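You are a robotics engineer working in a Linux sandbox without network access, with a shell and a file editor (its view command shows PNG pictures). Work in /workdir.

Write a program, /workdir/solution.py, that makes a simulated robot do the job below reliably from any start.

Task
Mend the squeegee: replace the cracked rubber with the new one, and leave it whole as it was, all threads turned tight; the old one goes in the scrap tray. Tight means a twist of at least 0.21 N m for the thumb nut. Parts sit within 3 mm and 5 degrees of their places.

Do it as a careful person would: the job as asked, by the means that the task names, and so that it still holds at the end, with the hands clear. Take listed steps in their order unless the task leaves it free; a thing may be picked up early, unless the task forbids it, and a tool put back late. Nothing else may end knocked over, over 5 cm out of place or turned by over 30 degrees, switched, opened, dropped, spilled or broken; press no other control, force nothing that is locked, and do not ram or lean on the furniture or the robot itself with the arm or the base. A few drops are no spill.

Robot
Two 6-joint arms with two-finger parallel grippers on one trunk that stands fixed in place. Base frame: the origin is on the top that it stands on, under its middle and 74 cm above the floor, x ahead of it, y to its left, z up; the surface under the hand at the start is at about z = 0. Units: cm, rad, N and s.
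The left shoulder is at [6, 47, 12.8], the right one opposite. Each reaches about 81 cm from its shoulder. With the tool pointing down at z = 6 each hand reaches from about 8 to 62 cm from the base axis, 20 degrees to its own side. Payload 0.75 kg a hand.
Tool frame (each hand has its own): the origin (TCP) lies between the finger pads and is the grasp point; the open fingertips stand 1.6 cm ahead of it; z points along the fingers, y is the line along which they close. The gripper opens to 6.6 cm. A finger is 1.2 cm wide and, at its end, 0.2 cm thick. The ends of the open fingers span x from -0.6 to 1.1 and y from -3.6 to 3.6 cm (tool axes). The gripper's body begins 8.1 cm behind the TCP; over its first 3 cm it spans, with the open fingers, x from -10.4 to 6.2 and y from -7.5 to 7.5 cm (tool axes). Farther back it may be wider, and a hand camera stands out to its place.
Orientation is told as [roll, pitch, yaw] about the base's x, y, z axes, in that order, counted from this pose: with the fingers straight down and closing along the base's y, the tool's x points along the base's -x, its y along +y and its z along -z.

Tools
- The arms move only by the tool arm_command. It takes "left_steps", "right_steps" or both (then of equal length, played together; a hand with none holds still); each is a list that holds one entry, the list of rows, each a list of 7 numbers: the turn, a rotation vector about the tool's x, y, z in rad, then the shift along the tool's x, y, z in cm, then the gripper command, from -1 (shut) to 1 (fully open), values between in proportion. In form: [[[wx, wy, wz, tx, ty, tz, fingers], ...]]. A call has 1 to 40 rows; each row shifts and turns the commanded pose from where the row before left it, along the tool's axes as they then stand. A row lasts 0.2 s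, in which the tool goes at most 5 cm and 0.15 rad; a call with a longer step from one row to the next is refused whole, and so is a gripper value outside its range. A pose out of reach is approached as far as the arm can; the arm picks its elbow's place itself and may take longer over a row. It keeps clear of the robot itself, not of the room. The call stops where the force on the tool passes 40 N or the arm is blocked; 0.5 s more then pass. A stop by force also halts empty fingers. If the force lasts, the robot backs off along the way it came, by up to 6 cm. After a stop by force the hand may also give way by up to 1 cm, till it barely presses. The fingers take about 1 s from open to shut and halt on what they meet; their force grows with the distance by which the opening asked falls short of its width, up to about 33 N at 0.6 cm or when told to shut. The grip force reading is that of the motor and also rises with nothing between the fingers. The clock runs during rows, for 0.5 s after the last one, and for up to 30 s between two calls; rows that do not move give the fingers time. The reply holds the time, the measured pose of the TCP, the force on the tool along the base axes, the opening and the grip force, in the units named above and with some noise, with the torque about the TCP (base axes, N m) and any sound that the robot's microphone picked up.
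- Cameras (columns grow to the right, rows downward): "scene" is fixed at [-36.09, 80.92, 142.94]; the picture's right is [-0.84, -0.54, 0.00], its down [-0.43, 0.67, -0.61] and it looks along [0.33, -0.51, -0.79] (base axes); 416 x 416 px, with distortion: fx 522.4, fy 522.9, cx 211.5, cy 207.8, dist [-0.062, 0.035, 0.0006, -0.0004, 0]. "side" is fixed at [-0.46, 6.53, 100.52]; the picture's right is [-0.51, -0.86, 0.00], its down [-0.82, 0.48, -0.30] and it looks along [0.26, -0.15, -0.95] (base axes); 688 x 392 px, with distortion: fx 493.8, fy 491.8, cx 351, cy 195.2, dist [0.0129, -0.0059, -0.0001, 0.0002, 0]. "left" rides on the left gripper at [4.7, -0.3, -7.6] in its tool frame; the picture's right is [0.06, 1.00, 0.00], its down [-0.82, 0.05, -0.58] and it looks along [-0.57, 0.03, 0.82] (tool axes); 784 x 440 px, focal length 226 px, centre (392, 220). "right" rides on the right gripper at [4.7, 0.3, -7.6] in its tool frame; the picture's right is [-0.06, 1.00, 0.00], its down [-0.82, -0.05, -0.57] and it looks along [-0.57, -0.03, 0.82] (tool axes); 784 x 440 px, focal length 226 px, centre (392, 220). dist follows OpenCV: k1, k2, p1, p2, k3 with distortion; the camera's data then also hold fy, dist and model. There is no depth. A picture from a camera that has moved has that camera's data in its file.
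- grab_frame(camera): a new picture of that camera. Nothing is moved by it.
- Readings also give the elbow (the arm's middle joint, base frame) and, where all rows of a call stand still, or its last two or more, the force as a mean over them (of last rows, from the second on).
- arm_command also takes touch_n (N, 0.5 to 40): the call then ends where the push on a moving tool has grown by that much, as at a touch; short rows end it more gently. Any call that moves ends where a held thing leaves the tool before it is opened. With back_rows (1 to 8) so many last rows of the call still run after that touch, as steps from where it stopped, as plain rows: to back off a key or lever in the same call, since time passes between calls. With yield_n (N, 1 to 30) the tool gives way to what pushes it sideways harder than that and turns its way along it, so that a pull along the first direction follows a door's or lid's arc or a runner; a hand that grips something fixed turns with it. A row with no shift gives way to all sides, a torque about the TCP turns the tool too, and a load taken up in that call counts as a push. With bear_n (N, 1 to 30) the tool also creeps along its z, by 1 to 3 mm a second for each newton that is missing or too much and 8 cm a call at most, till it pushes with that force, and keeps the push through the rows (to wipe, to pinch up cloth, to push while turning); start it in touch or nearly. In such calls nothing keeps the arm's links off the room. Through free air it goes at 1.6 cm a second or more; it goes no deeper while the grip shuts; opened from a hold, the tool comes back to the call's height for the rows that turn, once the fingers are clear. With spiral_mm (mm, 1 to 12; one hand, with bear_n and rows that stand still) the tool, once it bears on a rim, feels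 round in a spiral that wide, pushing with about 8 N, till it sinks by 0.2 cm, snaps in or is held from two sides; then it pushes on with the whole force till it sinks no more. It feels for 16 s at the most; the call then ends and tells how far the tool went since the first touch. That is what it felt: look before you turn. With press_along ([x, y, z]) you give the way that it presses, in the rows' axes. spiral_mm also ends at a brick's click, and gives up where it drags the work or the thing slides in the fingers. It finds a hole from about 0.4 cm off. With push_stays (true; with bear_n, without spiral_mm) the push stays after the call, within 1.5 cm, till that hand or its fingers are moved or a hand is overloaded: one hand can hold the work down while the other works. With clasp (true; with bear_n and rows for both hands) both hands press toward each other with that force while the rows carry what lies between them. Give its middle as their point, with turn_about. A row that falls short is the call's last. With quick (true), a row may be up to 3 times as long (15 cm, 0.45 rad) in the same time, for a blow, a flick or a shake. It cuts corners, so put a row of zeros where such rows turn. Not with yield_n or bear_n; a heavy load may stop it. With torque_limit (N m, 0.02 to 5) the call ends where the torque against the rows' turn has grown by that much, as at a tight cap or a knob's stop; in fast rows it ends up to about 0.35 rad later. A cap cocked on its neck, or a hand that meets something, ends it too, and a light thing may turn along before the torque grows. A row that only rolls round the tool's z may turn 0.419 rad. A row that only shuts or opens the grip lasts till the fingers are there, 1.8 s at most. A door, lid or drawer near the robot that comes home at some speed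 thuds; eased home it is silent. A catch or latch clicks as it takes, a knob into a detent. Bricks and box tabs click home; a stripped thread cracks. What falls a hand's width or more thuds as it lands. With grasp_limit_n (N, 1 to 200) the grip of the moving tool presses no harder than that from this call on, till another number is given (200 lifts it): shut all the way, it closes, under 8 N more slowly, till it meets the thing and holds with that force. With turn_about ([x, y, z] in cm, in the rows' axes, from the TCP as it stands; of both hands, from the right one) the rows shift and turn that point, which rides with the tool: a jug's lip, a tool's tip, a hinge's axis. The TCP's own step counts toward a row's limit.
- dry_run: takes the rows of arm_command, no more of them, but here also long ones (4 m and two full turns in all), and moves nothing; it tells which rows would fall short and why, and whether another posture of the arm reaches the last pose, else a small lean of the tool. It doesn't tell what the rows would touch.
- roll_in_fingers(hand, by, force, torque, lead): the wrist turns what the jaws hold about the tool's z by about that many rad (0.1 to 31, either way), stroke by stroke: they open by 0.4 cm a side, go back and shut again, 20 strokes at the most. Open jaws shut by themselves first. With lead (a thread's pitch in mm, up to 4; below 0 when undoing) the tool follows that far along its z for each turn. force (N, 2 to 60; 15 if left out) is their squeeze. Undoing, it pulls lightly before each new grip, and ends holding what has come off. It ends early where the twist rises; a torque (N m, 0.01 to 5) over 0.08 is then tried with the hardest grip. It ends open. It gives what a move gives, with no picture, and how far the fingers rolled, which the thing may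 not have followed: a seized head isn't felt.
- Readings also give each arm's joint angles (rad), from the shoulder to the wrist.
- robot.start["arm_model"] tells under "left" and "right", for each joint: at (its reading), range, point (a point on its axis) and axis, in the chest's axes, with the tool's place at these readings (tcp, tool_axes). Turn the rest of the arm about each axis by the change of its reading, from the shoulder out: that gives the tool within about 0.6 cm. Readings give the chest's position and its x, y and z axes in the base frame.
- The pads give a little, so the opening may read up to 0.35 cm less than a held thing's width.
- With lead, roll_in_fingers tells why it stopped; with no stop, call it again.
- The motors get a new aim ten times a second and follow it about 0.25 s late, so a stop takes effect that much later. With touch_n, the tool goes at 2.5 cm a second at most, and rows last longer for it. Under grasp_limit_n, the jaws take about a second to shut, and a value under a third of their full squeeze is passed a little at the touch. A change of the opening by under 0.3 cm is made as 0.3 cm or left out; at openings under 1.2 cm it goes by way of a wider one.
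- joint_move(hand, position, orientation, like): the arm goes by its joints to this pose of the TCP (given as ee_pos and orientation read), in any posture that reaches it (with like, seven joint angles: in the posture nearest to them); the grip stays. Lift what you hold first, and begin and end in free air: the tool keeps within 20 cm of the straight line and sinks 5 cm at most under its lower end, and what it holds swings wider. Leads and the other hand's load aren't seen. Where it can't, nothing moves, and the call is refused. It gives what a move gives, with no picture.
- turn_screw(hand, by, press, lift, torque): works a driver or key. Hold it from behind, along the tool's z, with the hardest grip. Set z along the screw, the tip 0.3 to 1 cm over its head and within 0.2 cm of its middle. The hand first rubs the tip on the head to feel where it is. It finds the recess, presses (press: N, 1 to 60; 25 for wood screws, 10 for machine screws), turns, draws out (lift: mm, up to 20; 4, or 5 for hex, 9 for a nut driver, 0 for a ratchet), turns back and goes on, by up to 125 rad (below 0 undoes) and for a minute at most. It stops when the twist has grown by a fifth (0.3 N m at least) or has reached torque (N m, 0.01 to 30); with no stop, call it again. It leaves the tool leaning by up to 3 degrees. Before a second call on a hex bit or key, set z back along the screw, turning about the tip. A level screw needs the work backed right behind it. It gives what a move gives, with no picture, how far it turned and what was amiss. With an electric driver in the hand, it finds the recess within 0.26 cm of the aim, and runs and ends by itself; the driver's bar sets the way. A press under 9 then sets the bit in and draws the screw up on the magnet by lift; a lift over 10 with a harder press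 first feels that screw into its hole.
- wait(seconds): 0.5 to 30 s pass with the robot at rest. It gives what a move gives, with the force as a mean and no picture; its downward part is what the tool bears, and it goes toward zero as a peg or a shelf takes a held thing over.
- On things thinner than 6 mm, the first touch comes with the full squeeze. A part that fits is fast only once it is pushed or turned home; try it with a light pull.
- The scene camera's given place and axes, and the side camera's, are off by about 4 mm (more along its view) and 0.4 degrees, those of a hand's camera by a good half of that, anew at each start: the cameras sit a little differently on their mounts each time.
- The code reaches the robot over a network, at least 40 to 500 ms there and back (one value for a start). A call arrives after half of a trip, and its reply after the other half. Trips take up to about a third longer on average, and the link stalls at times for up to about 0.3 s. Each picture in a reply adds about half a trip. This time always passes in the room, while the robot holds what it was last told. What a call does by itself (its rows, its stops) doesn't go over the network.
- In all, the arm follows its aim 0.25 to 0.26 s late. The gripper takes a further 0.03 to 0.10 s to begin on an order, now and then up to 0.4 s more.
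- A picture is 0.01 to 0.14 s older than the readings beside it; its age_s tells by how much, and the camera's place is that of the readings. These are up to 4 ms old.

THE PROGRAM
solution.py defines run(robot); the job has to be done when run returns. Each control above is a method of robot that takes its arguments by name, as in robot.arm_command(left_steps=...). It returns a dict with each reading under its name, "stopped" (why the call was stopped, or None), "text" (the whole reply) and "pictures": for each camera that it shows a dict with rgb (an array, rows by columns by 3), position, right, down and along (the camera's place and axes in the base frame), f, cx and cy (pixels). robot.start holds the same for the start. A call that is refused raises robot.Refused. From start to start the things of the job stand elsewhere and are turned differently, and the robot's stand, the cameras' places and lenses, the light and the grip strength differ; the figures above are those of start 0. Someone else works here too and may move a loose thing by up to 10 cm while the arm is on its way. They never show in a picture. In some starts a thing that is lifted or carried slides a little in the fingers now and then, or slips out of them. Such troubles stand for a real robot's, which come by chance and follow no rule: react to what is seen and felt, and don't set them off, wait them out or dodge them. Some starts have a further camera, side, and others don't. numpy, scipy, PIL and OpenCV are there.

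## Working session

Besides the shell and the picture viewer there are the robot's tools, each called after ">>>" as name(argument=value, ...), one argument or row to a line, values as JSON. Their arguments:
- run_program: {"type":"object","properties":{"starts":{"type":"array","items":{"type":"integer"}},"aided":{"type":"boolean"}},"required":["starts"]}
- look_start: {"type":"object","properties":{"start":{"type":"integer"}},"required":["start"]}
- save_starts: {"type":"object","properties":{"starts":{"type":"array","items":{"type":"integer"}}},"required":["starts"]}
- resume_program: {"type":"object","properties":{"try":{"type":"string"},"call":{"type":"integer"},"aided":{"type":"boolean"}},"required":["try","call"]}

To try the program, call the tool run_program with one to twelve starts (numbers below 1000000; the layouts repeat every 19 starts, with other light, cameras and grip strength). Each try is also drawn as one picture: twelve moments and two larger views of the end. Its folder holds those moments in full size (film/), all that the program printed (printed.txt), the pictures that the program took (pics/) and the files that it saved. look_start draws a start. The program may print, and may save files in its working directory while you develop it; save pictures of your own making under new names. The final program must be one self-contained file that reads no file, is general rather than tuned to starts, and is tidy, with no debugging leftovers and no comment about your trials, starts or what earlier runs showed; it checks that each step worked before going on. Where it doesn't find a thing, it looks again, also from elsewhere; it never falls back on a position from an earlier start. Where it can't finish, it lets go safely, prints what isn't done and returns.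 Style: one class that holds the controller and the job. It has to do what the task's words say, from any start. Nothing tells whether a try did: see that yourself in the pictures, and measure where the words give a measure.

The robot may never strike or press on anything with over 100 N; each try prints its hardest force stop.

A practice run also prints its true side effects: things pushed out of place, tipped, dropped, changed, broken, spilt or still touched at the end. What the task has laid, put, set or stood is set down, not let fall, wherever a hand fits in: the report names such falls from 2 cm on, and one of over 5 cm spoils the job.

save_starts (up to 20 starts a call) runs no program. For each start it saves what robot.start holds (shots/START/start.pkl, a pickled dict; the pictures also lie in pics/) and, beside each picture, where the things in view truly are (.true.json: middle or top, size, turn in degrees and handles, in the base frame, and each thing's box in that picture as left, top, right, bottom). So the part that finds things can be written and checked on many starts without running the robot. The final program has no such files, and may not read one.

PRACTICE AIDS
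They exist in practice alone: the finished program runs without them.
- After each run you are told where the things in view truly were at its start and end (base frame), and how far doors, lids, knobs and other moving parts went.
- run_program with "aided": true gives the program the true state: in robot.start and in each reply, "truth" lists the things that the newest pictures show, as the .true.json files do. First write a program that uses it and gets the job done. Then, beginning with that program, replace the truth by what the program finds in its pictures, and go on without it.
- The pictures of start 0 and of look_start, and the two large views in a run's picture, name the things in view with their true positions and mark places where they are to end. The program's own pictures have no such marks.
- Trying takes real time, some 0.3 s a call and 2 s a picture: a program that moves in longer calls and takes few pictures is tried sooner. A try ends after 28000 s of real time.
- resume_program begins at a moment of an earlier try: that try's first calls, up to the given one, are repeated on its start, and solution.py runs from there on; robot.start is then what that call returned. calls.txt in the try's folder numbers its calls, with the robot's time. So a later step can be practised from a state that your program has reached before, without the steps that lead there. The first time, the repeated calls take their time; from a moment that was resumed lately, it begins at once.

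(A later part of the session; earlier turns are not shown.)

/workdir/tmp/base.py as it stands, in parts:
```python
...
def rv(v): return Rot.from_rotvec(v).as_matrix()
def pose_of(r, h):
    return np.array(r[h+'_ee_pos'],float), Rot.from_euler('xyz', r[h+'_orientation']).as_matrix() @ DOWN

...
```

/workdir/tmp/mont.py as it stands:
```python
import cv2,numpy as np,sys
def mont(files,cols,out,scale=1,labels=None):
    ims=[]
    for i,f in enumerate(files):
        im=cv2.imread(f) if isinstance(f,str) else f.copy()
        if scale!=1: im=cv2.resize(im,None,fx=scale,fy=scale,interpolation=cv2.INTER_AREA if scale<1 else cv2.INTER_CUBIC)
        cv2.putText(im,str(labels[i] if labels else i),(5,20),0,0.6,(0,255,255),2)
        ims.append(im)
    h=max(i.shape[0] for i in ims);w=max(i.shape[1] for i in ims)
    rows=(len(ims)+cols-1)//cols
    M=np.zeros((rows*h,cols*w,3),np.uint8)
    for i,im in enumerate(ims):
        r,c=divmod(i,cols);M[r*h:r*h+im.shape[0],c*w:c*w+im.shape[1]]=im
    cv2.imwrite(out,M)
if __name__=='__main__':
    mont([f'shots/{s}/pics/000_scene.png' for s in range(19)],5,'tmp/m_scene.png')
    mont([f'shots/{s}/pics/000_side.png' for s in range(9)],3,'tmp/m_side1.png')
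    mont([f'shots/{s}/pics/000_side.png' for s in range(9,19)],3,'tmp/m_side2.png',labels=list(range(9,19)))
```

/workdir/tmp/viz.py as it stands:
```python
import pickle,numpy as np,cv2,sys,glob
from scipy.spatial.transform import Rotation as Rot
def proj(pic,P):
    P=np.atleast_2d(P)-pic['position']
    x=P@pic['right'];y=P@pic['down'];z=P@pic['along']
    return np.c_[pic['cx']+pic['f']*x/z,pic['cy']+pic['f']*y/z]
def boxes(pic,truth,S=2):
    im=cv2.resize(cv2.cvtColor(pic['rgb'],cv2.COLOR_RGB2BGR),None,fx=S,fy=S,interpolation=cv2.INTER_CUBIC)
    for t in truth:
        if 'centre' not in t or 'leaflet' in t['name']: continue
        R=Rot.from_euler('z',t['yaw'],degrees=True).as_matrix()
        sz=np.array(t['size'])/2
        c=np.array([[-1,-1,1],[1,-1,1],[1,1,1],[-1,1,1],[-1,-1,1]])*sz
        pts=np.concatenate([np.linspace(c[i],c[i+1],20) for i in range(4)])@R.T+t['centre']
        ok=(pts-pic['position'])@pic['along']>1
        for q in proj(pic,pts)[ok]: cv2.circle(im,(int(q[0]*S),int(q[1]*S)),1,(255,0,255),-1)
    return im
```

>>> run_program(
  starts=[0,2,16,12,5,9],
  aided=true,
)

```text
start 0: the program ran to its end; ended at 34 s after 22 calls; force stops 0; side effects: none; picture: runs/003_start0/film.png
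truly, at the start (base frame, cm): squeegee handle middle [28.7, -7.6, 2.2], turned -112.0 degrees; new rubber middle [24.9, -29.3, 0.5], turned -131.0 degrees; clamp strip middle [25.7, -6.5, 2.2], turned -112.0 degrees; thumb nut middle [27.5, -1.8, 3.3], turned -112.0 degrees; thumb nut middle [23.8, -11.1, 3.3], turned -112.0 degrees; cracked rubber middle [24.4, -5.9, 1.4], turned -112.0 degrees; scrap top [32.6, 21.9, 0.4], turned -79.0 degrees; scrap tray middle [32.6, 21.9, 1.3], turned -79.0 degrees; squeegee leaflet middle [54.8, -5.0, 13.3], turned -85.0 degrees
truly, at the end (base frame, cm): squeegee handle middle [28.7, -7.6, 2.2], turned -112.0 degrees; new rubber middle [24.9, -29.3, 0.5], turned -131.0 degrees; clamp strip middle [25.7, -6.5, 2.2], turned -112.0 degrees; thumb nut middle [27.5, -1.8, 3.3], turned -112.0 degrees; thumb nut middle [23.8, -11.1, 3.3], turned -112.0 degrees; cracked rubber middle [24.4, -5.9, 1.4], turned -112.0 degrees; scrap top [32.6, 21.9, 0.4], turned -79.0 degrees; scrap tray middle [32.6, 21.9, 1.3], turned -79.0 degrees; squeegee leaflet middle [54.8, -5.0, 13.3], turned -85.0 degrees
t 2.1 left cmd [28. 30. 26.] err [ 0.38 -0.24 -0.11] rot [-0.37  0.    0.17] F [7.0, -6.4, 4.0] T [-0.13, -0.3, 0.07] gap 6.61 0.0 stop None []
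t 4.4 right cmd [ 28. -30.  26.] err [ 0.09  0.17 -0.36] rot [-0.3   0.46 -0.29] F [6.2, 5.4, 4.8] T [-0.11, 0.2, -0.04] gap 6.61 0.1 stop None []
t 6.7 left cmd [28. 30. 26.] err [ 0.3  -0.04 -0.16] rot [-0.34  0.24  0.29] F [5.6, -5.3, 2.6] T [-0.09, -0.27, 0.02] gap 6.61 0.0 stop None []
t 9.6 left cmd [28. 30. 26.] err [ 0.27 -0.03 -0.2 ] rot [-0.34  0.24  0.29] F [7.0, -5.9, 5.1] T [0.11, 0.08, 0.0] gap 5.28 0.2 stop None []
t 12.6 left cmd [28. 30. 26.] err [ 0.23  0.   -0.22] rot [-0.34  0.24  0.29] F [8.0, -6.1, 4.2] T [0.1, 0.1, -0.01] gap 3.6 0.0 stop None []
t 15.5 left cmd [28. 30. 26.] err [ 0.18  0.02 -0.21] rot [-0.34  0.24  0.29] F [3.7, -3.0, -0.4] T [-0.01, -0.06, 0.0] gap 2.31 0.1 stop None []
t 18.6 left cmd [28. 30. 26.] err [ 0.16  0.04 -0.21] rot [-0.34  0.24  0.29] F [5.1, -3.7, 2.6] T [0.09, 0.1, 0.0] gap 0.0 25.8 stop None []
t 21.4 right cmd [ 28. -30.  26.] err [ 0.01  0.05 -0.37] rot [-0.33  0.41 -0.17] F [2.8, 1.7, 0.6] T [0.01, 0.03, -0.02] gap 6.61 0.0 stop None []
t 24.3 right cmd [ 28. -30.  26.] err [ 0.02  0.06 -0.38] rot [-0.05  0.4  -0.17] F [4.1, 4.5, 2.3] T [-0.19, 0.16, -0.04] gap 5.28 0.1 stop None []
t 27.3 right cmd [ 28. -30.  26.] err [ 0.04  0.04 -0.37] rot [-0.08  0.36 -0.17] F [2.0, 2.7, -0.1] T [0.02, 0.08, 0.01] gap 3.6 0.1 stop None []
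t 30.3 right cmd [ 28. -30.  26.] err [ 0.02  0.02 -0.34] rot [-0.08  0.36 -0.17] F [0.8, 0.9, -1.2] T [0.16, -0.17, 0.03] gap 2.31 0.0 stop None []
t 33.5 right cmd [ 28. -30.  26.] err [ 0.02  0.01 -0.35] rot [-0.15  0.27 -0.17] F [5.0, 2.7, 2.1] T [-0.05, 0.21, 0.01] gap 0.0 25.8 stop None []

start 2: the program ran to its end; ended at 28 s after 22 calls; force stops 0; side effects: none; picture: runs/003_start2/film.png
truly, at the start (base frame, cm): squeegee handle middle [37.0, 1.9, 2.2], turned -8.0 degrees; new rubber middle [27.0, -29.7, 0.5], turned -25.0 degrees; clamp strip middle [36.6, -1.3, 2.2], turned -8.0 degrees; thumb nut middle [31.6, -0.6, 3.3], turned -8.0 degrees; thumb nut middle [41.5, -2.0, 3.3], turned -8.0 degrees; cracked rubber middle [36.4, -2.7, 1.4], turned -8.0 degrees; scrap top [43.6, 22.4, 0.4], turned -90.0 degrees; scrap tray middle [43.6, 22.4, 1.3], turned -90.0 degrees; squeegee leaflet middle [62.9, -2.3, 13.3], turned -96.0 degrees
truly, at the end (base frame, cm): squeegee handle middle [37.0, 1.9, 2.2], turned -8.0 degrees; new rubber middle [27.0, -29.7, 0.5], turned -25.0 degrees; clamp strip middle [36.6, -1.3, 2.2], turned -8.0 degrees; thumb nut middle [31.6, -0.6, 3.3], turned -8.0 degrees; thumb nut middle [41.5, -2.0, 3.3], turned -8.0 degrees; cracked rubber middle [36.4, -2.7, 1.4], turned -8.0 degrees; scrap top [43.6, 22.4, 0.4], turned -90.0 degrees; scrap tray middle [43.6, 22.4, 1.3], turned -90.0 degrees
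t 2.0 left cmd [28. 30. 26.] err [ 0.46 -0.55 -0.12] rot [-0.14  0.18  0.34] F [6.2, -6.3, 4.3] T [-0.08, -0.25, 0.03] gap 6.61 0.1 stop None []
t 4.0 right cmd [ 28. -30.  26.] err [ 0.41  0.41 -0.04] rot [-0.15  0.27 -0.06] F [7.4, 6.9, 5.7] T [-0.24, 0.15, -0.04] gap 6.61 0.0 stop None []
t 6.1 left cmd [28. 30. 26.] err [ 0.36 -0.43 -0.17] rot [-0.09  0.3   0.29] F [6.9, -5.2, 2.4] T [-0.04, -0.2, 0.02] gap 6.61 0.0 stop None []
t 8.5 left cmd [28. 30. 26.] err [ 0.37 -0.38 -0.14] rot [-0.16  0.39  0.29] F [4.4, -3.9, 1.3] T [-0.05, -0.18, 0.02] gap 5.29 0.1 stop None []
t 10.9 left cmd [28. 30. 26.] err [ 0.37 -0.33 -0.13] rot [-0.16  0.39  0.29] F [4.9, -4.7, 0.4] T [-0.04, -0.21, 0.01] gap 3.61 0.1 stop None []
t 13.3 left cmd [28. 30. 26.] err [ 0.32 -0.34 -0.18] rot [-0.04  0.33  0.17] F [7.5, -4.0, 4.7] T [0.01, 0.16, -0.03] gap 2.3 0.0 stop None []
t 16.0 left cmd [28. 30. 26.] err [ 0.32 -0.31 -0.16] rot [-0.2   0.35  0.17] F [2.6, -3.3, -0.6] T [-0.04, -0.18, 0.04] gap 0.0 26.2 stop None []
t 18.3 right cmd [ 28. -30.  26.] err [ 0.3   0.15 -0.11] rot [-0.03  0.24 -0.17] F [3.4, 3.4, 1.3] T [-0.05, 0.0, -0.05] gap 6.61 0.0 stop None []
t 20.7 right cmd [ 28. -30.  26.] err [ 0.29  0.15 -0.1 ] rot [-0.03  0.24 -0.17] F [2.6, 3.3, 0.8] T [-0.13, 0.04, -0.02] gap 5.29 0.0 stop None []
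t 23.1 right cmd [ 28. -30.  26.] err [ 0.29  0.15 -0.08] rot [ 0.09  0.3  -0.17] F [2.5, 2.4, 1.0] T [-0.13, 0.01, -0.03] gap 3.61 0.1 stop None []
t 25.6 right cmd [ 28. -30.  26.] err [ 0.28  0.14 -0.07] rot [ 0.09  0.3  -0.17] F [2.3, 3.3, 0.2] T [-0.11, 0.02, -0.06] gap 2.3 0.1 stop None []
t 28.2 right cmd [ 28. -30.  26.] err [ 0.25  0.17 -0.08] rot [ 0.18  0.22 -0.17] F [2.5, 1.7, 0.5] T [-0.13, 0.02, 0.03] gap 0.0 26.3 stop None []

start 16: the program ran to its end; ended at 30 s after 22 calls; force stops 0; side effects: none; picture: runs/003_start16/film.png
truly, at the start (base frame, cm): squeegee handle middle [33.8, 2.5, 2.2], turned -78.0 degrees; new rubber middle [54.6, -17.1, 0.5], turned -123.0 degrees; clamp strip middle [30.6, 1.9, 2.2], turned -78.0 degrees; thumb nut middle [29.6, 6.8, 3.3], turned -78.0 degrees; thumb nut middle [31.6, -3.0, 3.3], turned -78.0 degrees; cracked rubber middle [29.2, 1.6, 1.4], turned -78.0 degrees; scrap top [28.5, 26.5, 0.4], turned -87.0 degrees; scrap tray middle [28.5, 26.5, 1.3], turned -87.0 degrees; squeegee leaflet middle [57.5, 16.2, 13.3], turned -86.0 degrees
truly, at the end (base frame, cm): squeegee handle middle [33.8, 2.5, 2.2], turned -78.0 degrees; new rubber middle [54.6, -17.1, 0.5], turned -123.0 degrees; clamp strip middle [30.6, 1.9, 2.2], turned -78.0 degrees; thumb nut middle [29.6, 6.8, 3.3], turned -78.0 degrees; thumb nut middle [31.6, -3.0, 3.3], turned -78.0 degrees; cracked rubber middle [29.2, 1.6, 1.4], turned -78.0 degrees; scrap top [28.5, 26.5, 0.4], turned -87.0 degrees; scrap tray middle [28.5, 26.5, 1.3], turned -87.0 degrees; squeegee leaflet middle [57.5, 16.2, 13.3], turned -86.0 degrees
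t 2.1 left cmd [28. 30. 26.] err [ 0.21 -0.35 -0.16] rot [0.09 0.07 0.29] F [6.8, -6.0, 4.2] T [-0.21, -0.17, 0.02] gap 6.6 0.1 stop None []
t 4.2 right cmd [ 28. -30.  26.] err [ 0.18  0.37 -0.22] rot [ 0.32  0.04 -0.29] F [6.5, 5.9, 4.4] T [0.15, -0.15, -0.02] gap 6.6 0.1 stop None []
t 6.2 left cmd [28. 30. 26.] err [ 0.06 -0.23 -0.24] rot [0.13 0.11 0.29] F [6.0, -4.9, 1.2] T [-0.15, -0.11, 0.01] gap 6.6 0.2 stop None []
t 8.8 left cmd [28. 30. 26.] err [ 0.08 -0.14 -0.23] rot [ 0.07  0.28 -0.11] F [7.1, -5.2, 3.9] T [0.13, 0.02, 0.03] gap 5.28 0.0 stop None []
t 11.3 left cmd [28. 30. 26.] err [ 0.06 -0.11 -0.25] rot [ 0.07  0.28 -0.11] F [7.1, -4.7, 4.2] T [-0.04, 0.08, -0.05] gap 3.6 0.0 stop None []
t 13.9 left cmd [28. 30. 26.] err [ 0.04 -0.09 -0.25] rot [ 0.11  0.23 -0.23] F [4.7, -2.7, 1.8] T [0.01, 0.14, -0.02] gap 2.32 0.1 stop None []
t 16.6 left cmd [28. 30. 26.] err [ 0.03 -0.08 -0.25] rot [ 0.11  0.23 -0.23] F [5.1, -2.6, 0.9] T [-0.04, 0.06, -0.02] gap 0.0 26.4 stop None []
t 19.0 right cmd [ 28. -30.  26.] err [-0.01  0.09 -0.24] rot [ 0.2   0.06 -0.06] F [4.1, 3.2, 0.3] T [0.08, -0.02, -0.03] gap 6.6 0.0 stop None []
t 21.5 right cmd [ 28. -30.  26.] err [-0.06  0.07 -0.22] rot [0.05 0.25 0.06] F [1.8, 1.9, 1.5] T [0.07, 0.03, 0.01] gap 5.28 0.1 stop None []
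t 24.0 right cmd [ 28. -30.  26.] err [-0.04  0.08 -0.23] rot [0.2  0.06 0.06] F [4.2, 3.7, 3.8] T [-0.1, 0.17, 0.01] gap 3.6 0.0 stop None []
t 26.6 right cmd [ 28. -30.  26.] err [-0.04  0.02 -0.21] rot [ 0.18  0.22 -0.06] F [-1.0, 0.4, -2.6] T [0.06, -0.2, -0.06] gap 2.32 0.0 stop None []
t 29.2 right cmd [ 28. -30.  26.] err [-0.08  0.06 -0.18] rot [0.18 0.22 0.06] F [1.0, 0.9, -0.1] T [0.14, -0.05, -0.01] gap 0.0 25.5 stop None []

start 12: the program ran to its end; ended at 30 s after 22 calls; force stops 0; side effects: none; picture: runs/003_start12/film.png
truly, at the start (base frame, cm): squeegee handle middle [35.6, -19.6, 2.2], turned -125.0 degrees; new rubber middle [22.5, -41.4, 0.5], turned -58.0 degrees; clamp strip middle [32.9, -17.8, 2.2], turned -125.0 degrees; thumb nut middle [35.8, -13.7, 3.3], turned -125.0 degrees; thumb nut middle [30.1, -21.9, 3.3], turned -125.0 degrees; cracked rubber middle [31.8, -17.0, 1.4], turned -125.0 degrees; scrap top [29.3, 21.7, 0.4], turned -102.0 degrees; scrap tray middle [29.3, 21.7, 1.3], turned -102.0 degrees; squeegee leaflet middle [61.6, -18.9, 13.3], turned -82.0 degrees
truly, at the end (base frame, cm): squeegee handle middle [35.6, -19.6, 2.2], turned -125.0 degrees; new rubber middle [22.5, -41.4, 0.5], turned -58.0 degrees; clamp strip middle [32.9, -17.8, 2.2], turned -125.0 degrees; thumb nut middle [35.8, -13.7, 3.3], turned -125.0 degrees; thumb nut middle [30.1, -21.9, 3.3], turned -125.0 degrees; cracked rubber middle [31.8, -17.0, 1.4], turned -125.0 degrees; scrap top [29.3, 21.7, 0.4], turned -102.0 degrees; scrap tray middle [29.3, 21.7, 1.3], turned -102.0 degrees; squeegee leaflet middle [61.6, -18.9, 13.3], turned -82.0 degrees
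t 2.0 left cmd [28. 30. 26.] err [ 0.21  0.04 -0.39] rot [0.94 0.39 0.63] F [4.8, -4.0, 1.4] T [0.0, -0.1, 0.01] gap 6.59 0.1 stop None []
t 4.3 right cmd [ 28. -30.  26.] err [ 0.27  0.11 -0.3 ] rot [-0.82  0.44 -0.57] F [7.5, 5.6, 5.9] T [-0.15, 0.21, -0.04] gap 6.59 0.0 stop None []
t 6.4 left cmd [28. 30. 26.] err [ 0.06 -0.03 -0.37] rot [0.98 0.34 0.28] F [5.8, -3.7, 0.7] T [-0.06, -0.06, -0.03] gap 6.59 0.1 stop None []
t 9.0 left cmd [28. 30. 26.] err [ 0.04 -0.06 -0.37] rot [1.06 0.33 0.17] F [4.3, -3.3, 0.7] T [-0.14, -0.01, 0.04] gap 5.29 0.0 stop None []
t 11.5 left cmd [28. 30. 26.] err [ 0.01 -0.06 -0.37] rot [1.01 0.29 0.05] F [7.3, -3.2, 2.6] T [-0.01, 0.1, -0.03] gap 3.59 0.0 stop None []
t 14.1 left cmd [28. 30. 26.] err [-0.05 -0.03 -0.35] rot [1.08 0.2  0.05] F [5.4, -2.5, 0.5] T [-0.15, -0.06, -0.02] gap 2.3 0.1 stop None []
t 16.6 left cmd [28. 30. 26.] err [-0.07 -0.01 -0.36] rot [1.08 0.2  0.05] F [5.5, -3.3, 3.1] T [0.03, 0.13, -0.03] gap 0.0 25.3 stop None []
t 19.0 right cmd [ 28. -30.  26.] err [ 0.16  0.07 -0.35] rot [-0.73  0.37 -0.17] F [3.5, 2.2, 1.4] T [-0.07, 0.07, -0.04] gap 6.59 0.1 stop None []
t 21.5 right cmd [ 28. -30.  26.] err [ 0.15  0.07 -0.34] rot [-0.73  0.37 -0.17] F [2.4, 2.5, 0.8] T [-0.04, 0.06, -0.03] gap 5.29 0.1 stop None []
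t 24.1 right cmd [ 28. -30.  26.] err [ 0.16  0.07 -0.35] rot [-0.68  0.25 -0.17] F [3.8, 3.3, 3.2] T [-0.18, 0.2, 0.0] gap 3.59 0.0 stop None []
t 26.6 right cmd [ 28. -30.  26.] err [ 0.17  0.07 -0.32] rot [-0.68  0.25 -0.17] F [0.9, 0.4, -1.0] T [-0.09, 0.05, 0.01] gap 2.3 0.1 stop None []
t 29.4 right cmd [ 28. -30.  26.] err [ 0.16  0.06 -0.32] rot [-0.64  0.21 -0.17] F [4.3, 3.7, 2.7] T [-0.18, 0.18, -0.03] gap 0.0 25.8 stop None []

start 5: the program ran to its end; ended at 34 s after 22 calls; force stops 0; side effects: none; picture: runs/003_start5/film.png
truly, at the start (base frame, cm): squeegee handle middle [15.0, -23.1, 2.2], turned -98.0 degrees; new rubber middle [32.0, -24.3, 0.5], turned -47.0 degrees; clamp strip middle [11.8, -22.7, 2.2], turned -98.0 degrees; thumb nut middle [12.5, -17.7, 3.3], turned -98.0 degrees; thumb nut middle [11.1, -27.6, 3.3], turned -98.0 degrees; cracked rubber middle [10.4, -22.5, 1.4], turned -98.0 degrees; scrap top [24.2, -0.5, 0.4], turned 17.0 degrees; lid middle [62.0, 79.0, 8.1], turned -80.0 degrees; empty brown ink tub middle [62.0, 79.0, 4.1], turned -80.0 degrees
truly, at the end (base frame, cm): squeegee handle middle [15.0, -23.1, 2.2], turned -98.0 degrees; new rubber middle [32.0, -24.3, 0.5], turned -47.0 degrees; clamp strip middle [11.8, -22.7, 2.2], turned -98.0 degrees; thumb nut middle [12.5, -17.7, 3.3], turned -98.0 degrees; thumb nut middle [11.1, -27.6, 3.3], turned -98.0 degrees; cracked rubber middle [10.4, -22.5, 1.4], turned -98.0 degrees; scrap top [24.2, -0.5, 0.4], turned 17.0 degrees; scrap tray middle [24.2, -0.5, 1.3], turned 17.0 degrees; squeegee leaflet middle [59.9, -4.4, 13.3], turned -91.0 degrees
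t 2.1 left cmd [28. 30. 26.] err [ 0.3   0.15 -0.72] rot [1.15 0.49 0.68] F [0.5, -1.1, -5.6] T [-0.11, -0.25, 0.01] gap 6.6 0.1 stop None []
t 4.4 right cmd [ 28. -30.  26.] err [ 0.   -0.27  0.1 ] rot [-0.41 -0.33 -0.63] F [-5.5, -4.4, -6.4] T [0.06, -0.15, -0.07] gap 6.6 0.1 stop None []
t 6.6 left cmd [28. 30. 26.] err [ 0.19  0.   -0.53] rot [0.9  0.35 0.28] F [1.0, -1.2, -3.9] T [-0.09, -0.14, 0.02] gap 6.6 0.0 stop None []
t 9.6 left cmd [28. 30. 26.] err [ 0.16  0.01 -0.46] rot [0.94 0.38 0.05] F [0.0, 1.3, -3.9] T [-0.07, -0.05, 0.02] gap 5.3 0.1 stop None []
t 12.6 left cmd [28. 30. 26.] err [ 0.13 -0.02 -0.37] rot [ 0.85  0.31 -0.06] F [0.1, 0.2, -4.5] T [-0.18, -0.2, -0.04] gap 3.6 0.0 stop None []
t 15.5 left cmd [28. 30. 26.] err [ 0.12 -0.04 -0.32] rot [ 0.88  0.18 -0.06] F [0.9, 0.0, -1.6] T [-0.07, -0.02, 0.01] gap 2.3 0.0 stop None []
t 18.6 left cmd [28. 30. 26.] err [ 0.12 -0.04 -0.29] rot [ 0.79  0.11 -0.06] F [3.8, -2.0, 1.3] T [0.04, 0.14, 0.02] gap 0.0 25.5 stop None []
t 21.4 right cmd [ 28. -30.  26.] err [ 0.03 -0.02  0.26] rot [-0.27 -0.52 -0.29] F [-0.1, -0.9, -0.7] T [0.02, 0.03, -0.06] gap 6.6 0.2 stop None []
t 24.4 right cmd [ 28. -30.  26.] err [ 0.05 -0.01  0.24] rot [-0.27 -0.52  0.06] F [-2.4, -1.7, -2.4] T [0.08, -0.07, 0.01] gap 5.3 0.0 stop None []
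t 27.3 right cmd [ 28. -30.  26.] err [0.06 0.   0.25] rot [-0.27 -0.52  0.06] F [-2.1, -1.9, -0.7] T [0.02, -0.03, 0.03] gap 3.6 0.0 stop None []
t 30.3 right cmd [ 28. -30.  26.] err [0.06 0.   0.25] rot [-0.27 -0.52  0.06] F [-0.4, -0.5, -0.2] T [0.07, -0.03, 0.03] gap 2.3 0.0 stop None []
t 33.2 right cmd [ 28. -30.  26.] err [0.06 0.   0.25] rot [-0.39 -0.49  0.11] F [-0.4, -0.9, -1.2] T [0.08, -0.08, -0.03] gap 0.0 25.8 stop None []

start 9: the program ran to its end; ended at 31 s after 22 calls; force stops 0; side effects: none; picture: runs/003_start9/film.png
truly, at the start (base frame, cm): squeegee handle middle [22.7, -9.4, 2.2], turned -86.0 degrees; new rubber middle [39.5, -5.2, 0.5], turned 129.0 degrees; clamp strip middle [19.5, -9.6, 2.2], turned -86.0 degrees; thumb nut middle [19.2, -4.6, 3.3], turned -86.0 degrees; thumb nut middle [19.8, -14.6, 3.3], turned -86.0 degrees; cracked rubber middle [18.1, -9.7, 1.4], turned -86.0 degrees; scrap top [29.7, 16.9, 0.4], turned 153.0 degrees; scrap tray middle [29.7, 16.9, 1.3], turned 153.0 degrees; squeegee leaflet middle [63.2, 18.4, 13.3], turned -94.0 degrees
truly, at the end (base frame, cm): squeegee handle middle [22.7, -9.4, 2.2], turned -86.0 degrees; new rubber middle [39.5, -5.2, 0.5], turned 129.0 degrees; clamp strip middle [19.5, -9.6, 2.2], turned -86.0 degrees; thumb nut middle [19.2, -4.6, 3.3], turned -86.0 degrees; thumb nut middle [19.8, -14.6, 3.3], turned -86.0 degrees; cracked rubber middle [18.1, -9.7, 1.4], turned -86.0 degrees; scrap top [29.7, 16.9, 0.4], turned 153.0 degrees; scrap tray middle [29.7, 16.9, 1.3], turned 153.0 degrees; squeegee leaflet middle [63.2, 18.4, 13.3], turned -94.0 degrees
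t 2.1 left cmd [28. 30. 26.] err [ 0.18 -0.26 -0.3 ] rot [-0.37  0.    0.06] F [5.1, -4.0, 3.3] T [-0.27, -0.22, 0.02] gap 6.6 0.1 stop None []
t 4.2 right cmd [ 28. -30.  26.] err [ 0.29  0.23 -0.21] rot [-0.16 -0.02 -0.46] F [7.0, 4.9, 3.2] T [0.27, -0.24, -0.04] gap 6.6 0.0 stop None []
t 6.3 left cmd [28. 30. 26.] err [ 0.1  -0.1  -0.35] rot [-0.28  0.07  0.06] F [5.2, -4.5, 2.4] T [-0.2, -0.15, -0.01] gap 6.6 0.1 stop None []
t 8.9 left cmd [28. 30. 26.] err [ 0.09  0.01 -0.35] rot [-0.3   0.2   0.06] F [4.3, -4.0, 1.0] T [-0.15, -0.29, 0.03] gap 5.3 0.0 stop None []
t 11.6 left cmd [28. 30. 26.] err [ 0.08  0.06 -0.33] rot [-0.34  0.24  0.17] F [2.2, -2.1, -1.0] T [-0.14, -0.25, 0.05] gap 3.6 0.0 stop None []
t 14.2 left cmd [28. 30. 26.] err [ 0.08  0.07 -0.39] rot [-0.34  0.24  0.17] F [5.4, -4.2, 4.8] T [0.22, 0.25, -0.01] gap 2.3 0.0 stop None []
t 17.1 left cmd [28. 30. 26.] err [ 0.06  0.08 -0.4 ] rot [-0.34  0.24  0.17] F [4.6, -3.6, 2.3] T [0.11, 0.1, 0.0] gap 0.0 25.9 stop None []
t 19.5 right cmd [ 28. -30.  26.] err [ 0.11  0.03 -0.23] rot [-0.31  0.25 -0.17] F [3.2, 2.8, -0.6] T [0.07, -0.09, -0.06] gap 6.6 0.1 stop None []
t 22.2 right cmd [ 28. -30.  26.] err [ 0.09  0.01 -0.19] rot [-0.31  0.25 -0.17] F [0.9, 1.1, -2.2] T [0.16, -0.23, 0.03] gap 5.3 0.0 stop None []
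t 25.0 right cmd [ 28. -30.  26.] err [ 0.06  0.02 -0.15] rot [-0.31  0.25 -0.17] F [0.8, 1.1, -2.4] T [0.13, -0.22, 0.01] gap 3.6 0.1 stop None []
t 27.9 right cmd [ 28. -30.  26.] err [ 0.05  0.02 -0.14] rot [-0.31  0.25 -0.17] F [1.9, 0.7, 0.3] T [0.09, -0.15, -0.01] gap 2.3 0.0 stop None []
t 30.7 right cmd [ 28. -30.  26.] err [ 0.06 -0.01 -0.12] rot [-0.31  0.25 -0.17] F [1.2, 2.1, -1.0] T [0.08, -0.1, -0.03] gap 0.0 25.9 stop None []
```

```bash
cd /workdir; cat > tmp/a.py <<'E'
import sys,glob; sys.path.insert(0,'tmp')
from mont import *
from viz import *
ims=[]
for g in (1,0.6,0.1,-1):
    r,s=pickle.load(open(f'runs/003_start12/fing_right_{g}.pkl','rb'))
    im=cv2.cvtColor(s['pictures']['right']['rgb'],cv2.COLOR_RGB2BGR)
    im=(255*(im/255.)**0.55).astype(np.uint8)
    ims.append(im[130:])
mont(ims,1,'tmp/m1.png',scale=1.5)
r,s=pickle.load(open(f'runs/003_start12/fing_right_0.1.pkl','rb'))
im=cv2.cvtColor(s['pictures']['right']['rgb'],cv2.COLOR_RGB2BGR)
im=(255*(im/255.)**0.55).astype(np.uint8)
cv2.imwrite('tmp/m2.png',cv2.resize(im[150:290,280:510],None,fx=6,fy=6,interpolation=cv2.INTER_CUBIC))
E
python3 tmp/a.py
```

```text
(no output)
```

View /workdir/tmp/m1.png

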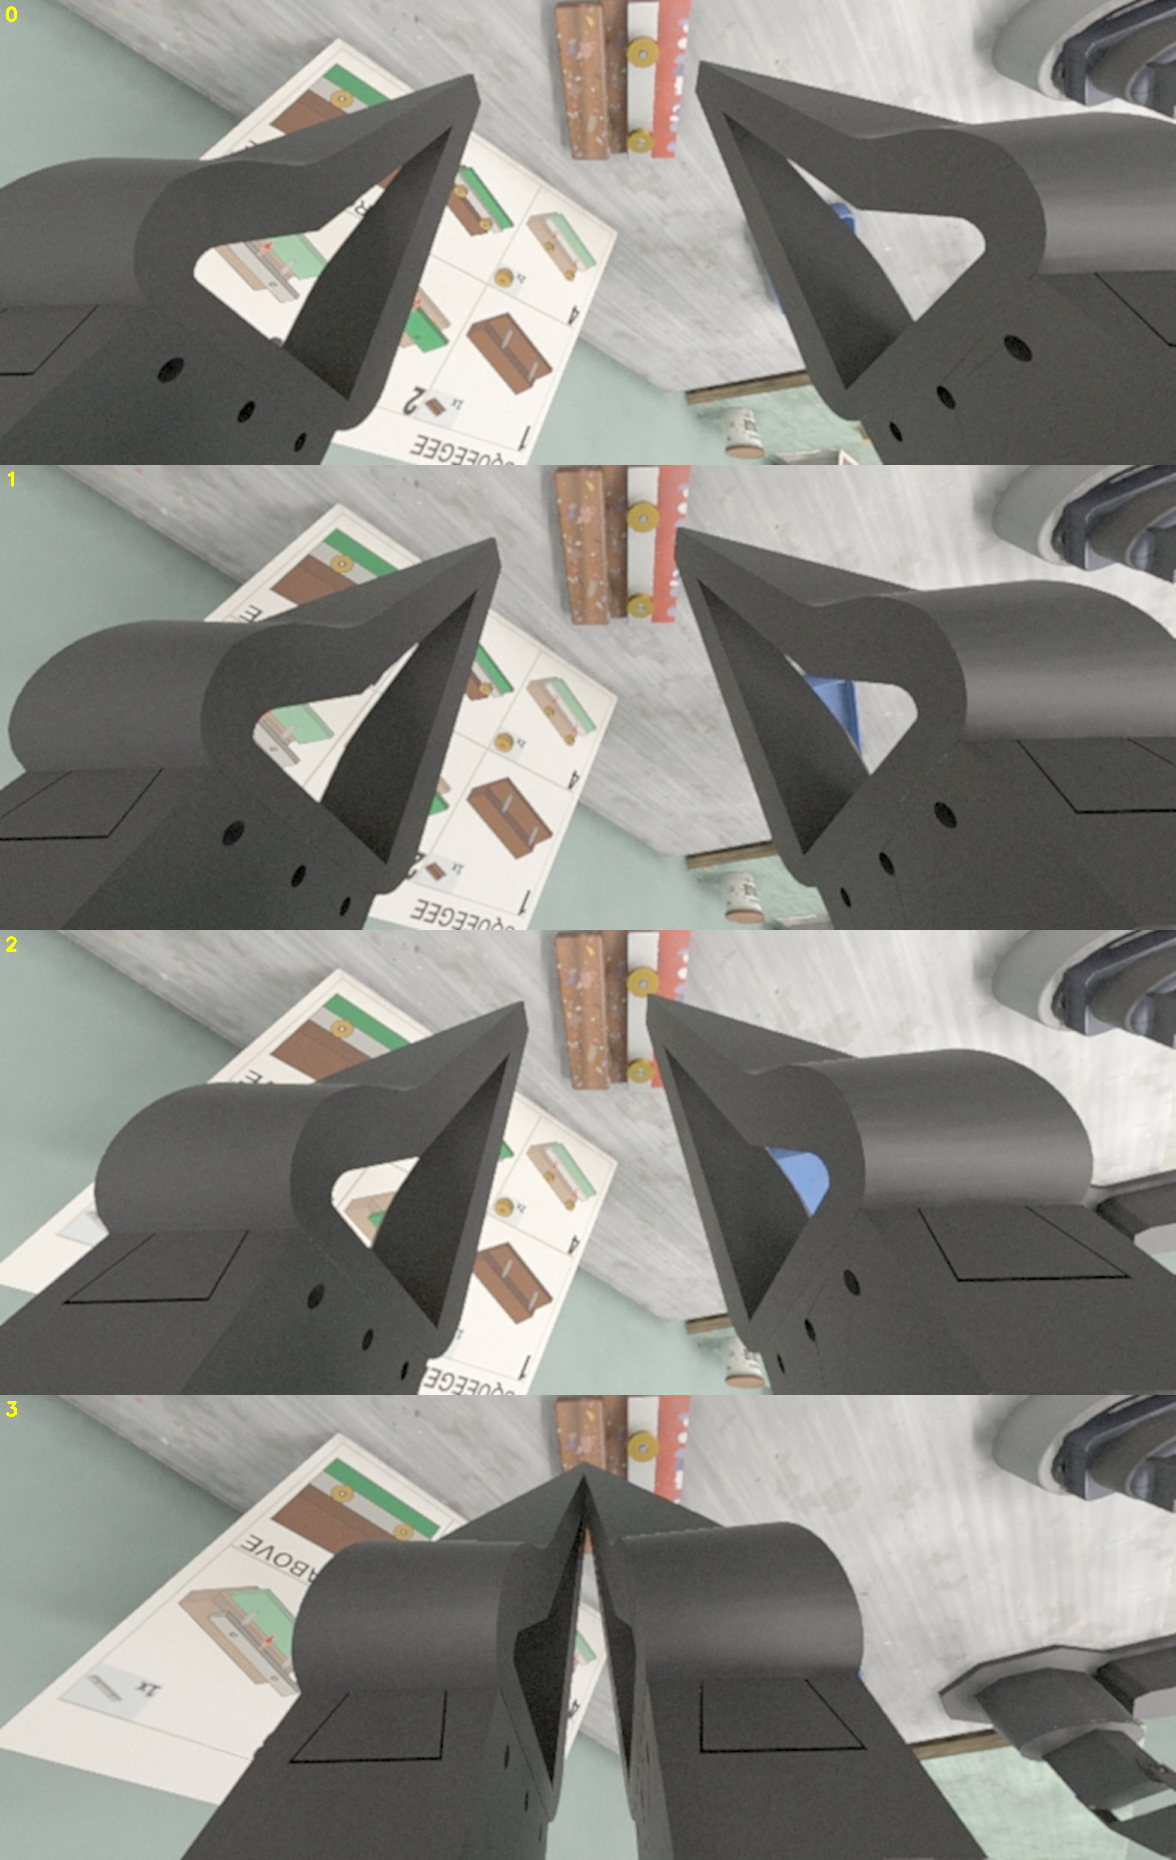

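View /workdir/tmp/m2.png

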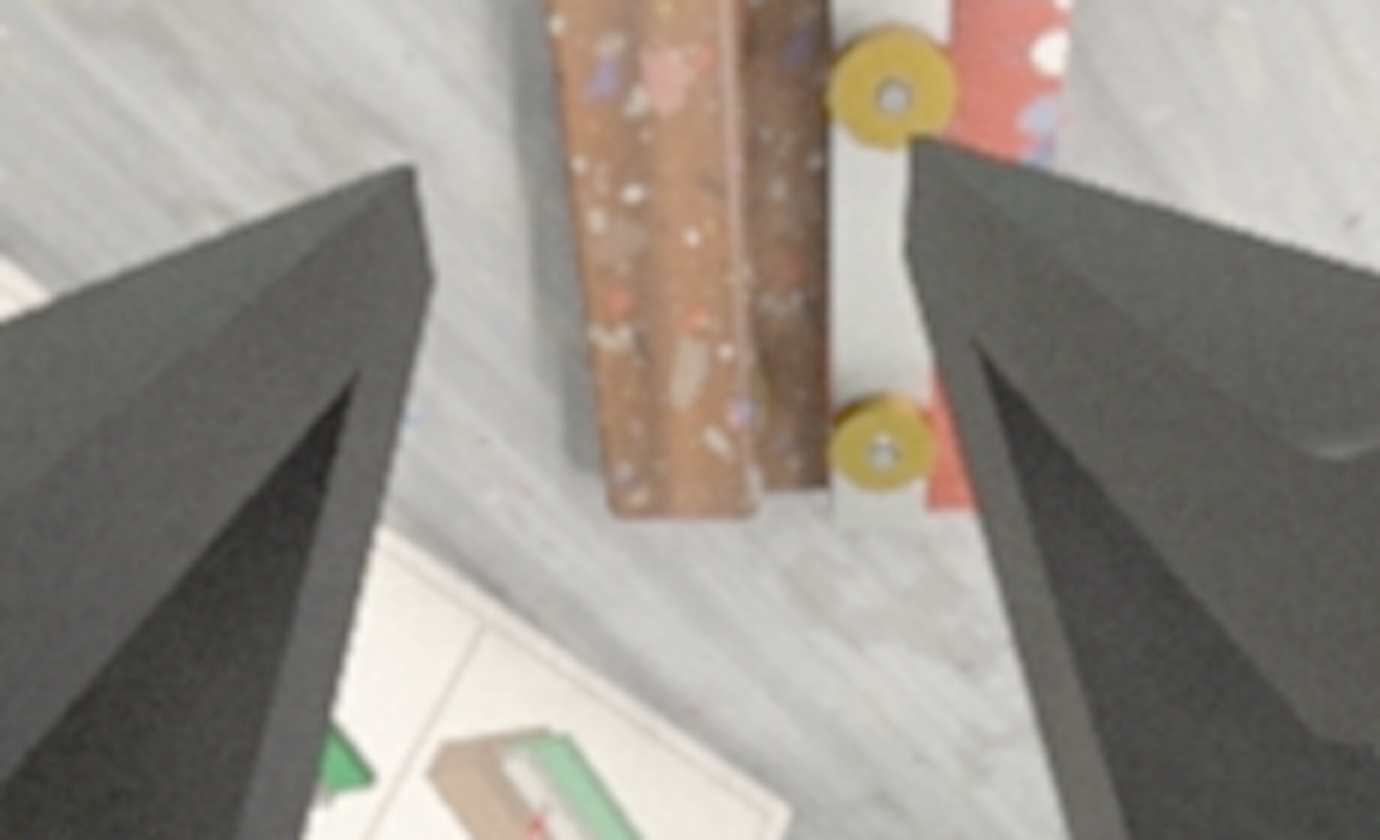

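```bash
cd /workdir; cat > tmp/fingfit.py <<'E'
import sys,glob,pickle; sys.path.insert(0,'tmp')
from base import *
from scipy.optimize import least_squares
from scipy.ndimage import map_coordinates
from scipy.sparse import lil_matrix
np.set_printoptions(precision=3,suppress=True,linewidth=200)
groups={}
def add(key,r,pic,h):
    p,Q=pose_of(r,h)
    Rc=np.c_[pic['right'],pic['down'],pic['along']]
    g=groups.setdefault(key,dict(ims=[],t=None))
    if g['t'] is None:
        g['t']=Q.T@(pic['position']-p); g['R']=Rot.from_matrix(Q.T@Rc).as_matrix()
    g['ims'].append((cv2.GaussianBlur(pic['rgb'].astype(np.float32).mean(2),(0,0),0.6),r[h+'_finger_gap']))
for s in range(19):
    d=pickle.load(open(f'shots/{s}/start.pkl','rb'))
    for h in('left','right'): add((s,h),d,d['pictures'][h],h)
for f in glob.glob('runs/003_start*/fing_*'):
    if f.endswith('-1.pkl'): continue
    s=int(f.split('start')[1].split('/')[0]); h=f.split('_')[-2]
    r,sn=pickle.load(open(f,'rb')); add((s,h),r,sn['pictures'][h],h)
keys=list(groups)
F=225.9
def cam(g,x): return g['t']+x[:3], g['R']@rv(x[3:])
def proj(P,t,R):
    X=(P-t)@R; return np.c_[392-.5+F*X[:,0]/X[:,2],220-.5+F*X[:,1]/X[:,2]]
def verts(v): return np.array([[v[0],v[1],-1.5],v[2:5],v[5:8],[v[8],v[9],-3.0]])
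def segs(v,gap):
    V=verts(v); out=[]
    for sg in(1,-1):
        W=V*[1,sg,1]+[0,sg*gap/2,0]
        out+=[(W[0],W[1],sg),(W[1],W[2],sg),(W[2],W[3],sg)]
    return out
v=np.array([1.5,1.2, 0.45,0,1.6, -0.45,0,1.6, -1.6,0.1])
X=np.zeros((len(keys),6))
def measure(reach):
    obs=[]
    for k,key in enumerate(keys):
        g=groups[key]; t,R=cam(g,X[k])
        for im,gap in g['ims']:
            for j,(a,b,sg) in enumerate(segs(v,gap)):
                u=[np.linspace(.1,.97,25),np.linspace(.2,.8,8),np.linspace(.03,.9,25)][j%3]
                p=proj(a+u[:,None]*(b-a),t,R); d=p[-1]-p[0]; d/=np.linalg.norm(d); n=np.array([-d[1],d[0]])*sg
                s=np.arange(-reach,reach+.01,.5)
                q=p[:,None]+s[None,:,None]*n
                pr=map_coordinates(im,[q[...,1],q[...,0]],order=1,mode='nearest')
                gr=np.gradient(pr,axis=1)
                sc=gr/(pr+20)
                i=np.clip(sc.argmax(1),3,len(s)-4)
                ar=np.arange(len(p))
                w=np.stack([np.maximum(gr[ar,i+o],0)**2 for o in range(-3,4)],1)+1e-9
                off=s[i]+(w*np.arange(-3,4)*.5).sum(1)/w.sum(1)
                ok=gr[ar,i]>4
                if ok.sum()>3: obs.append((k,gap,j,(p+off[:,None]*n)[ok]))
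    return obs
def res(z,obs):
    vv=z[:10]; XX=z[10:].reshape(-1,6); out=[]
    cams=[cam(groups[k],x) for k,x in zip(keys,XX)]
    cache={}
    for k,gap,j,pts in obs:
        if gap not in cache: cache[gap]=segs(vv,gap)
        a,b,sg=cache[gap][j]; p=proj(np.array([a,b]),*cams[k]); d=p[1]-p[0]; d/=np.linalg.norm(d)
        out.append((pts-p[0])@np.array([-d[1],d[0]])/0.3)
    out.append((XX/([.25]*3+[.004]*3)).ravel()*.7)
    return np.concatenate(out)
for reach in (30,14,6,3,3):
    obs=measure(reach)
    n=sum(len(o[3]) for o in obs)
    S=lil_matrix((n+X.size,10+X.size),dtype=int); r=0
    for k,gap,j,pts in obs:
        S[r:r+len(pts),:10]=1; S[r:r+len(pts),10+6*k:16+6*k]=1; r+=len(pts)
    for i in range(X.size): S[r+i,10+i]=1
    z=np.r_[v,X.ravel()]
    for it in range(6):
        r0=res(z,obs); J=np.zeros((len(r0),len(z))); Sd=S.toarray()>0
        for i in range(10):
            dz=np.zeros(len(z)); dz[i]=1e-5; J[:,i]=(res(z+dz,obs)-r0)/1e-5
        for i in range(6):
            dz=np.zeros(len(z)); dz[10+i::6]=1e-6; c=(res(z+dz,obs)-r0)/1e-6
            J[:,10+i::6]=Sd[:,10+i::6]*c[:,None]
        w=np.ones(len(r0)); w[:n]=1/(1+(r0[:n]/(reach/2+ (20 if it==0 and reach>10 else 0)))**2)
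        z=z-np.linalg.solve(J.T@(J*w[:,None])+1e-3*np.eye(len(z)),J.T@(w*r0))
    v=z[:10];X=z[10:].reshape(-1,6)
    print(reach,n,np.median(np.abs(r0[:n]))*.3,v)
print(verts(v)); print(X.std(0),X.mean(0))
for k,x in list(zip(keys,X))[:12]: print(k,x[:3],np.degrees(x[3:]),groups[k]['t']+x[:3])
T=np.array([groups[k]['t']+x[:3] for k,x in zip(keys,X)]); print(T[::2].mean(0),T[::2].std(0),T[1::2].mean(0),T[1::2].std(0))
pickle.dump((keys,X,v),open('tmp/fing.pkl','wb'))
E
time python3 tmp/fingfit.py
```

```text
30 9782 0.17890535583546946 [ 1.422  1.586  0.722  0.009  1.961 -0.253  0.017  1.58  -1.941  0.488]
14 9761 0.11960531445363484 [ 1.41   1.61   0.775  0.031  1.768 -0.2   -0.004  1.659 -1.917  0.481]
6 9652 0.0977731844507315 [ 1.406  1.612  0.781  0.028  1.762 -0.196 -0.007  1.647 -1.907  0.476]
3 9558 0.09308694610321092 [ 1.399  1.619  0.783  0.025  1.751 -0.201 -0.007  1.65  -1.909  0.475]
3 9540 0.09193202643335122 [ 1.382  1.608  0.778  0.024  1.723 -0.207 -0.007  1.627 -1.919  0.474]
[[ 1.382  1.608 -1.5  ]
 [ 0.778  0.024  1.723]
 [-0.207 -0.007  1.627]
 [-1.919  0.474 -3.   ]]
[0.198 0.196 0.224 0.003 0.011 0.008] [-0.     0.048  0.    -0.    -0.002  0.001]
(0, 'left') [ 0.117 -0.051 -0.367] [-0.424  0.202 -0.178] [ 4.89  -0.258 -7.926]
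(0, 'right') [ 0.137  0.049 -0.064] [-0.168 -0.068 -0.034] [ 4.773  0.426 -7.629]
(1, 'left') [ 0.224 -0.127  0.018] [ 0.23  0.1  -0.31] [ 4.926 -0.31  -7.51 ]
(1, 'right') [-0.001  0.349  0.446] [ 0.055 -0.198 -0.127] [ 4.61   0.608 -7.151]
(2, 'left') [-0.03  -0.043  0.232] [0.086 0.096 0.005] [ 4.602 -0.177 -7.317]
(2, 'right') [ 0.284  0.106 -0.055] [-0.005  0.088  0.018] [ 4.856  0.347 -7.606]
(3, 'left') [ 0.057 -0.096 -0.288] [-0.024  0.252 -0.385] [ 4.676 -0.301 -7.877]
(3, 'right') [0.106 0.298 0.052] [-0.241 -0.309 -0.199] [ 4.744  0.508 -7.516]
(4, 'left') [-0.1    0.057  0.014] [ 0.171  0.255 -0.038] [ 4.537 -0.381 -7.56 ]
(4, 'right') [-0.085 -0.155  0.247] [ 0.14  -0.199  0.134] [ 4.763  0.087 -7.312]
(5, 'left') [0.141 0.019 0.111] [-0.078  0.253 -0.244] [ 4.727 -0.185 -7.444]
(5, 'right') [0.041 0.168 0.238] [-0.384 -0.172 -0.111] [ 4.654  0.304 -7.322]
[ 4.679 -0.291 -7.59 ] [0.174 0.143 0.213] [ 4.698  0.39  -7.539] [0.16  0.173 0.231]
real	0m8.899s
user	0m11.609s
sys	0m0.359s
```

```bash
cd /workdir; cat > tmp/a.py <<'E'
import sys,glob; sys.path.insert(0,'tmp')
from mont import *
from viz import *
H=np.zeros((400,400)); C=np.zeros((400,400,3))
for s in range(19):
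    d=pickle.load(open(f'shots/{s}/start.pkl','rb'))
    for c in('left','right','side','scene'):
        rgb=cv2.GaussianBlur(d['pictures'][c]['rgb'].astype(np.float32),(0,0),0.7)
        L=np.log(rgb+8); r=L[...,0]-L[...,1]; b=L[...,2]-L[...,1]
        ok=(rgb.mean(2)>80)&(np.hypot(r,b)<.25)
        if c in('left','right'): ok[170:]=False
        r0,b0=np.median(r[ok]),np.median(b[ok])
        if s<6: print(s,c,round(r0,3),round(b0,3),np.median(rgb.mean(2)[ok]))
        m=rgb.max(2)>45
        if c in('left','right'): m[170:]=False
        i=np.clip(((b-b0)[m]*100+250).astype(int),0,399); j=np.clip(((r-r0)[m]*100+200).astype(int),0,399)
        np.add.at(H,(i,j),1); np.add.at(C,(i,j),rgb[m])
C/=np.maximum(H,1)[...,None]
im=(C*np.clip(np.log(H+1)/3,0,1)[...,None]*1.4).clip(0,255).astype(np.uint8)[...,::-1]
im=cv2.resize(im,None,fx=2.5,fy=2.5)
for v in np.arange(-2,2,.5):
    cv2.line(im,(int(500+v*250),0),(int(500+v*250),1000),(90,90,90),1); cv2.putText(im,f'r{v}',(int(500+v*250),15),0,.5,(255,255,255))
    cv2.line(im,(0,int(625+v*250)),(1000,int(625+v*250)),(90,90,90),1); cv2.putText(im,f'b{v}',(0,int(625+v*250)),0,.5,(255,255,255))
cv2.imwrite('tmp/m1.png',im)
E
python3 tmp/a.py
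```

```text
0 left -0.067 0.0 148.48117
0 right -0.05 0.021 163.78136
0 side -0.048 -0.006 152.8099
0 scene -0.056 -0.009 141.34549
1 left -0.027 -0.04 143.5954
1 right -0.023 -0.034 138.03471
1 side -0.005 -0.082 154.88133
1 scene -0.041 -0.041 145.89618
2 left -0.06 -0.019 139.164
2 right 0.011 -0.039 100.03244
2 side -0.013 -0.036 158.0469
2 scene -0.024 -0.03 125.61244
3 left -0.001 -0.071 152.1944
3 right 0.028 -0.094 140.61143
3 side -0.021 -0.077 124.71186
3 scene 0.015 -0.097 143.14978
4 left 0.007 -0.02 123.632675
4 right -0.034 -0.033 121.797
4 side -0.019 -0.017 151.71243
4 scene -0.019 -0.039 128.73186
5 left -0.011 -0.057 162.6174
5 right 0.031 -0.072 148.9045
5 side 0.078 -0.116 152.82661
5 scene -0.048 -0.062 160.7881
```

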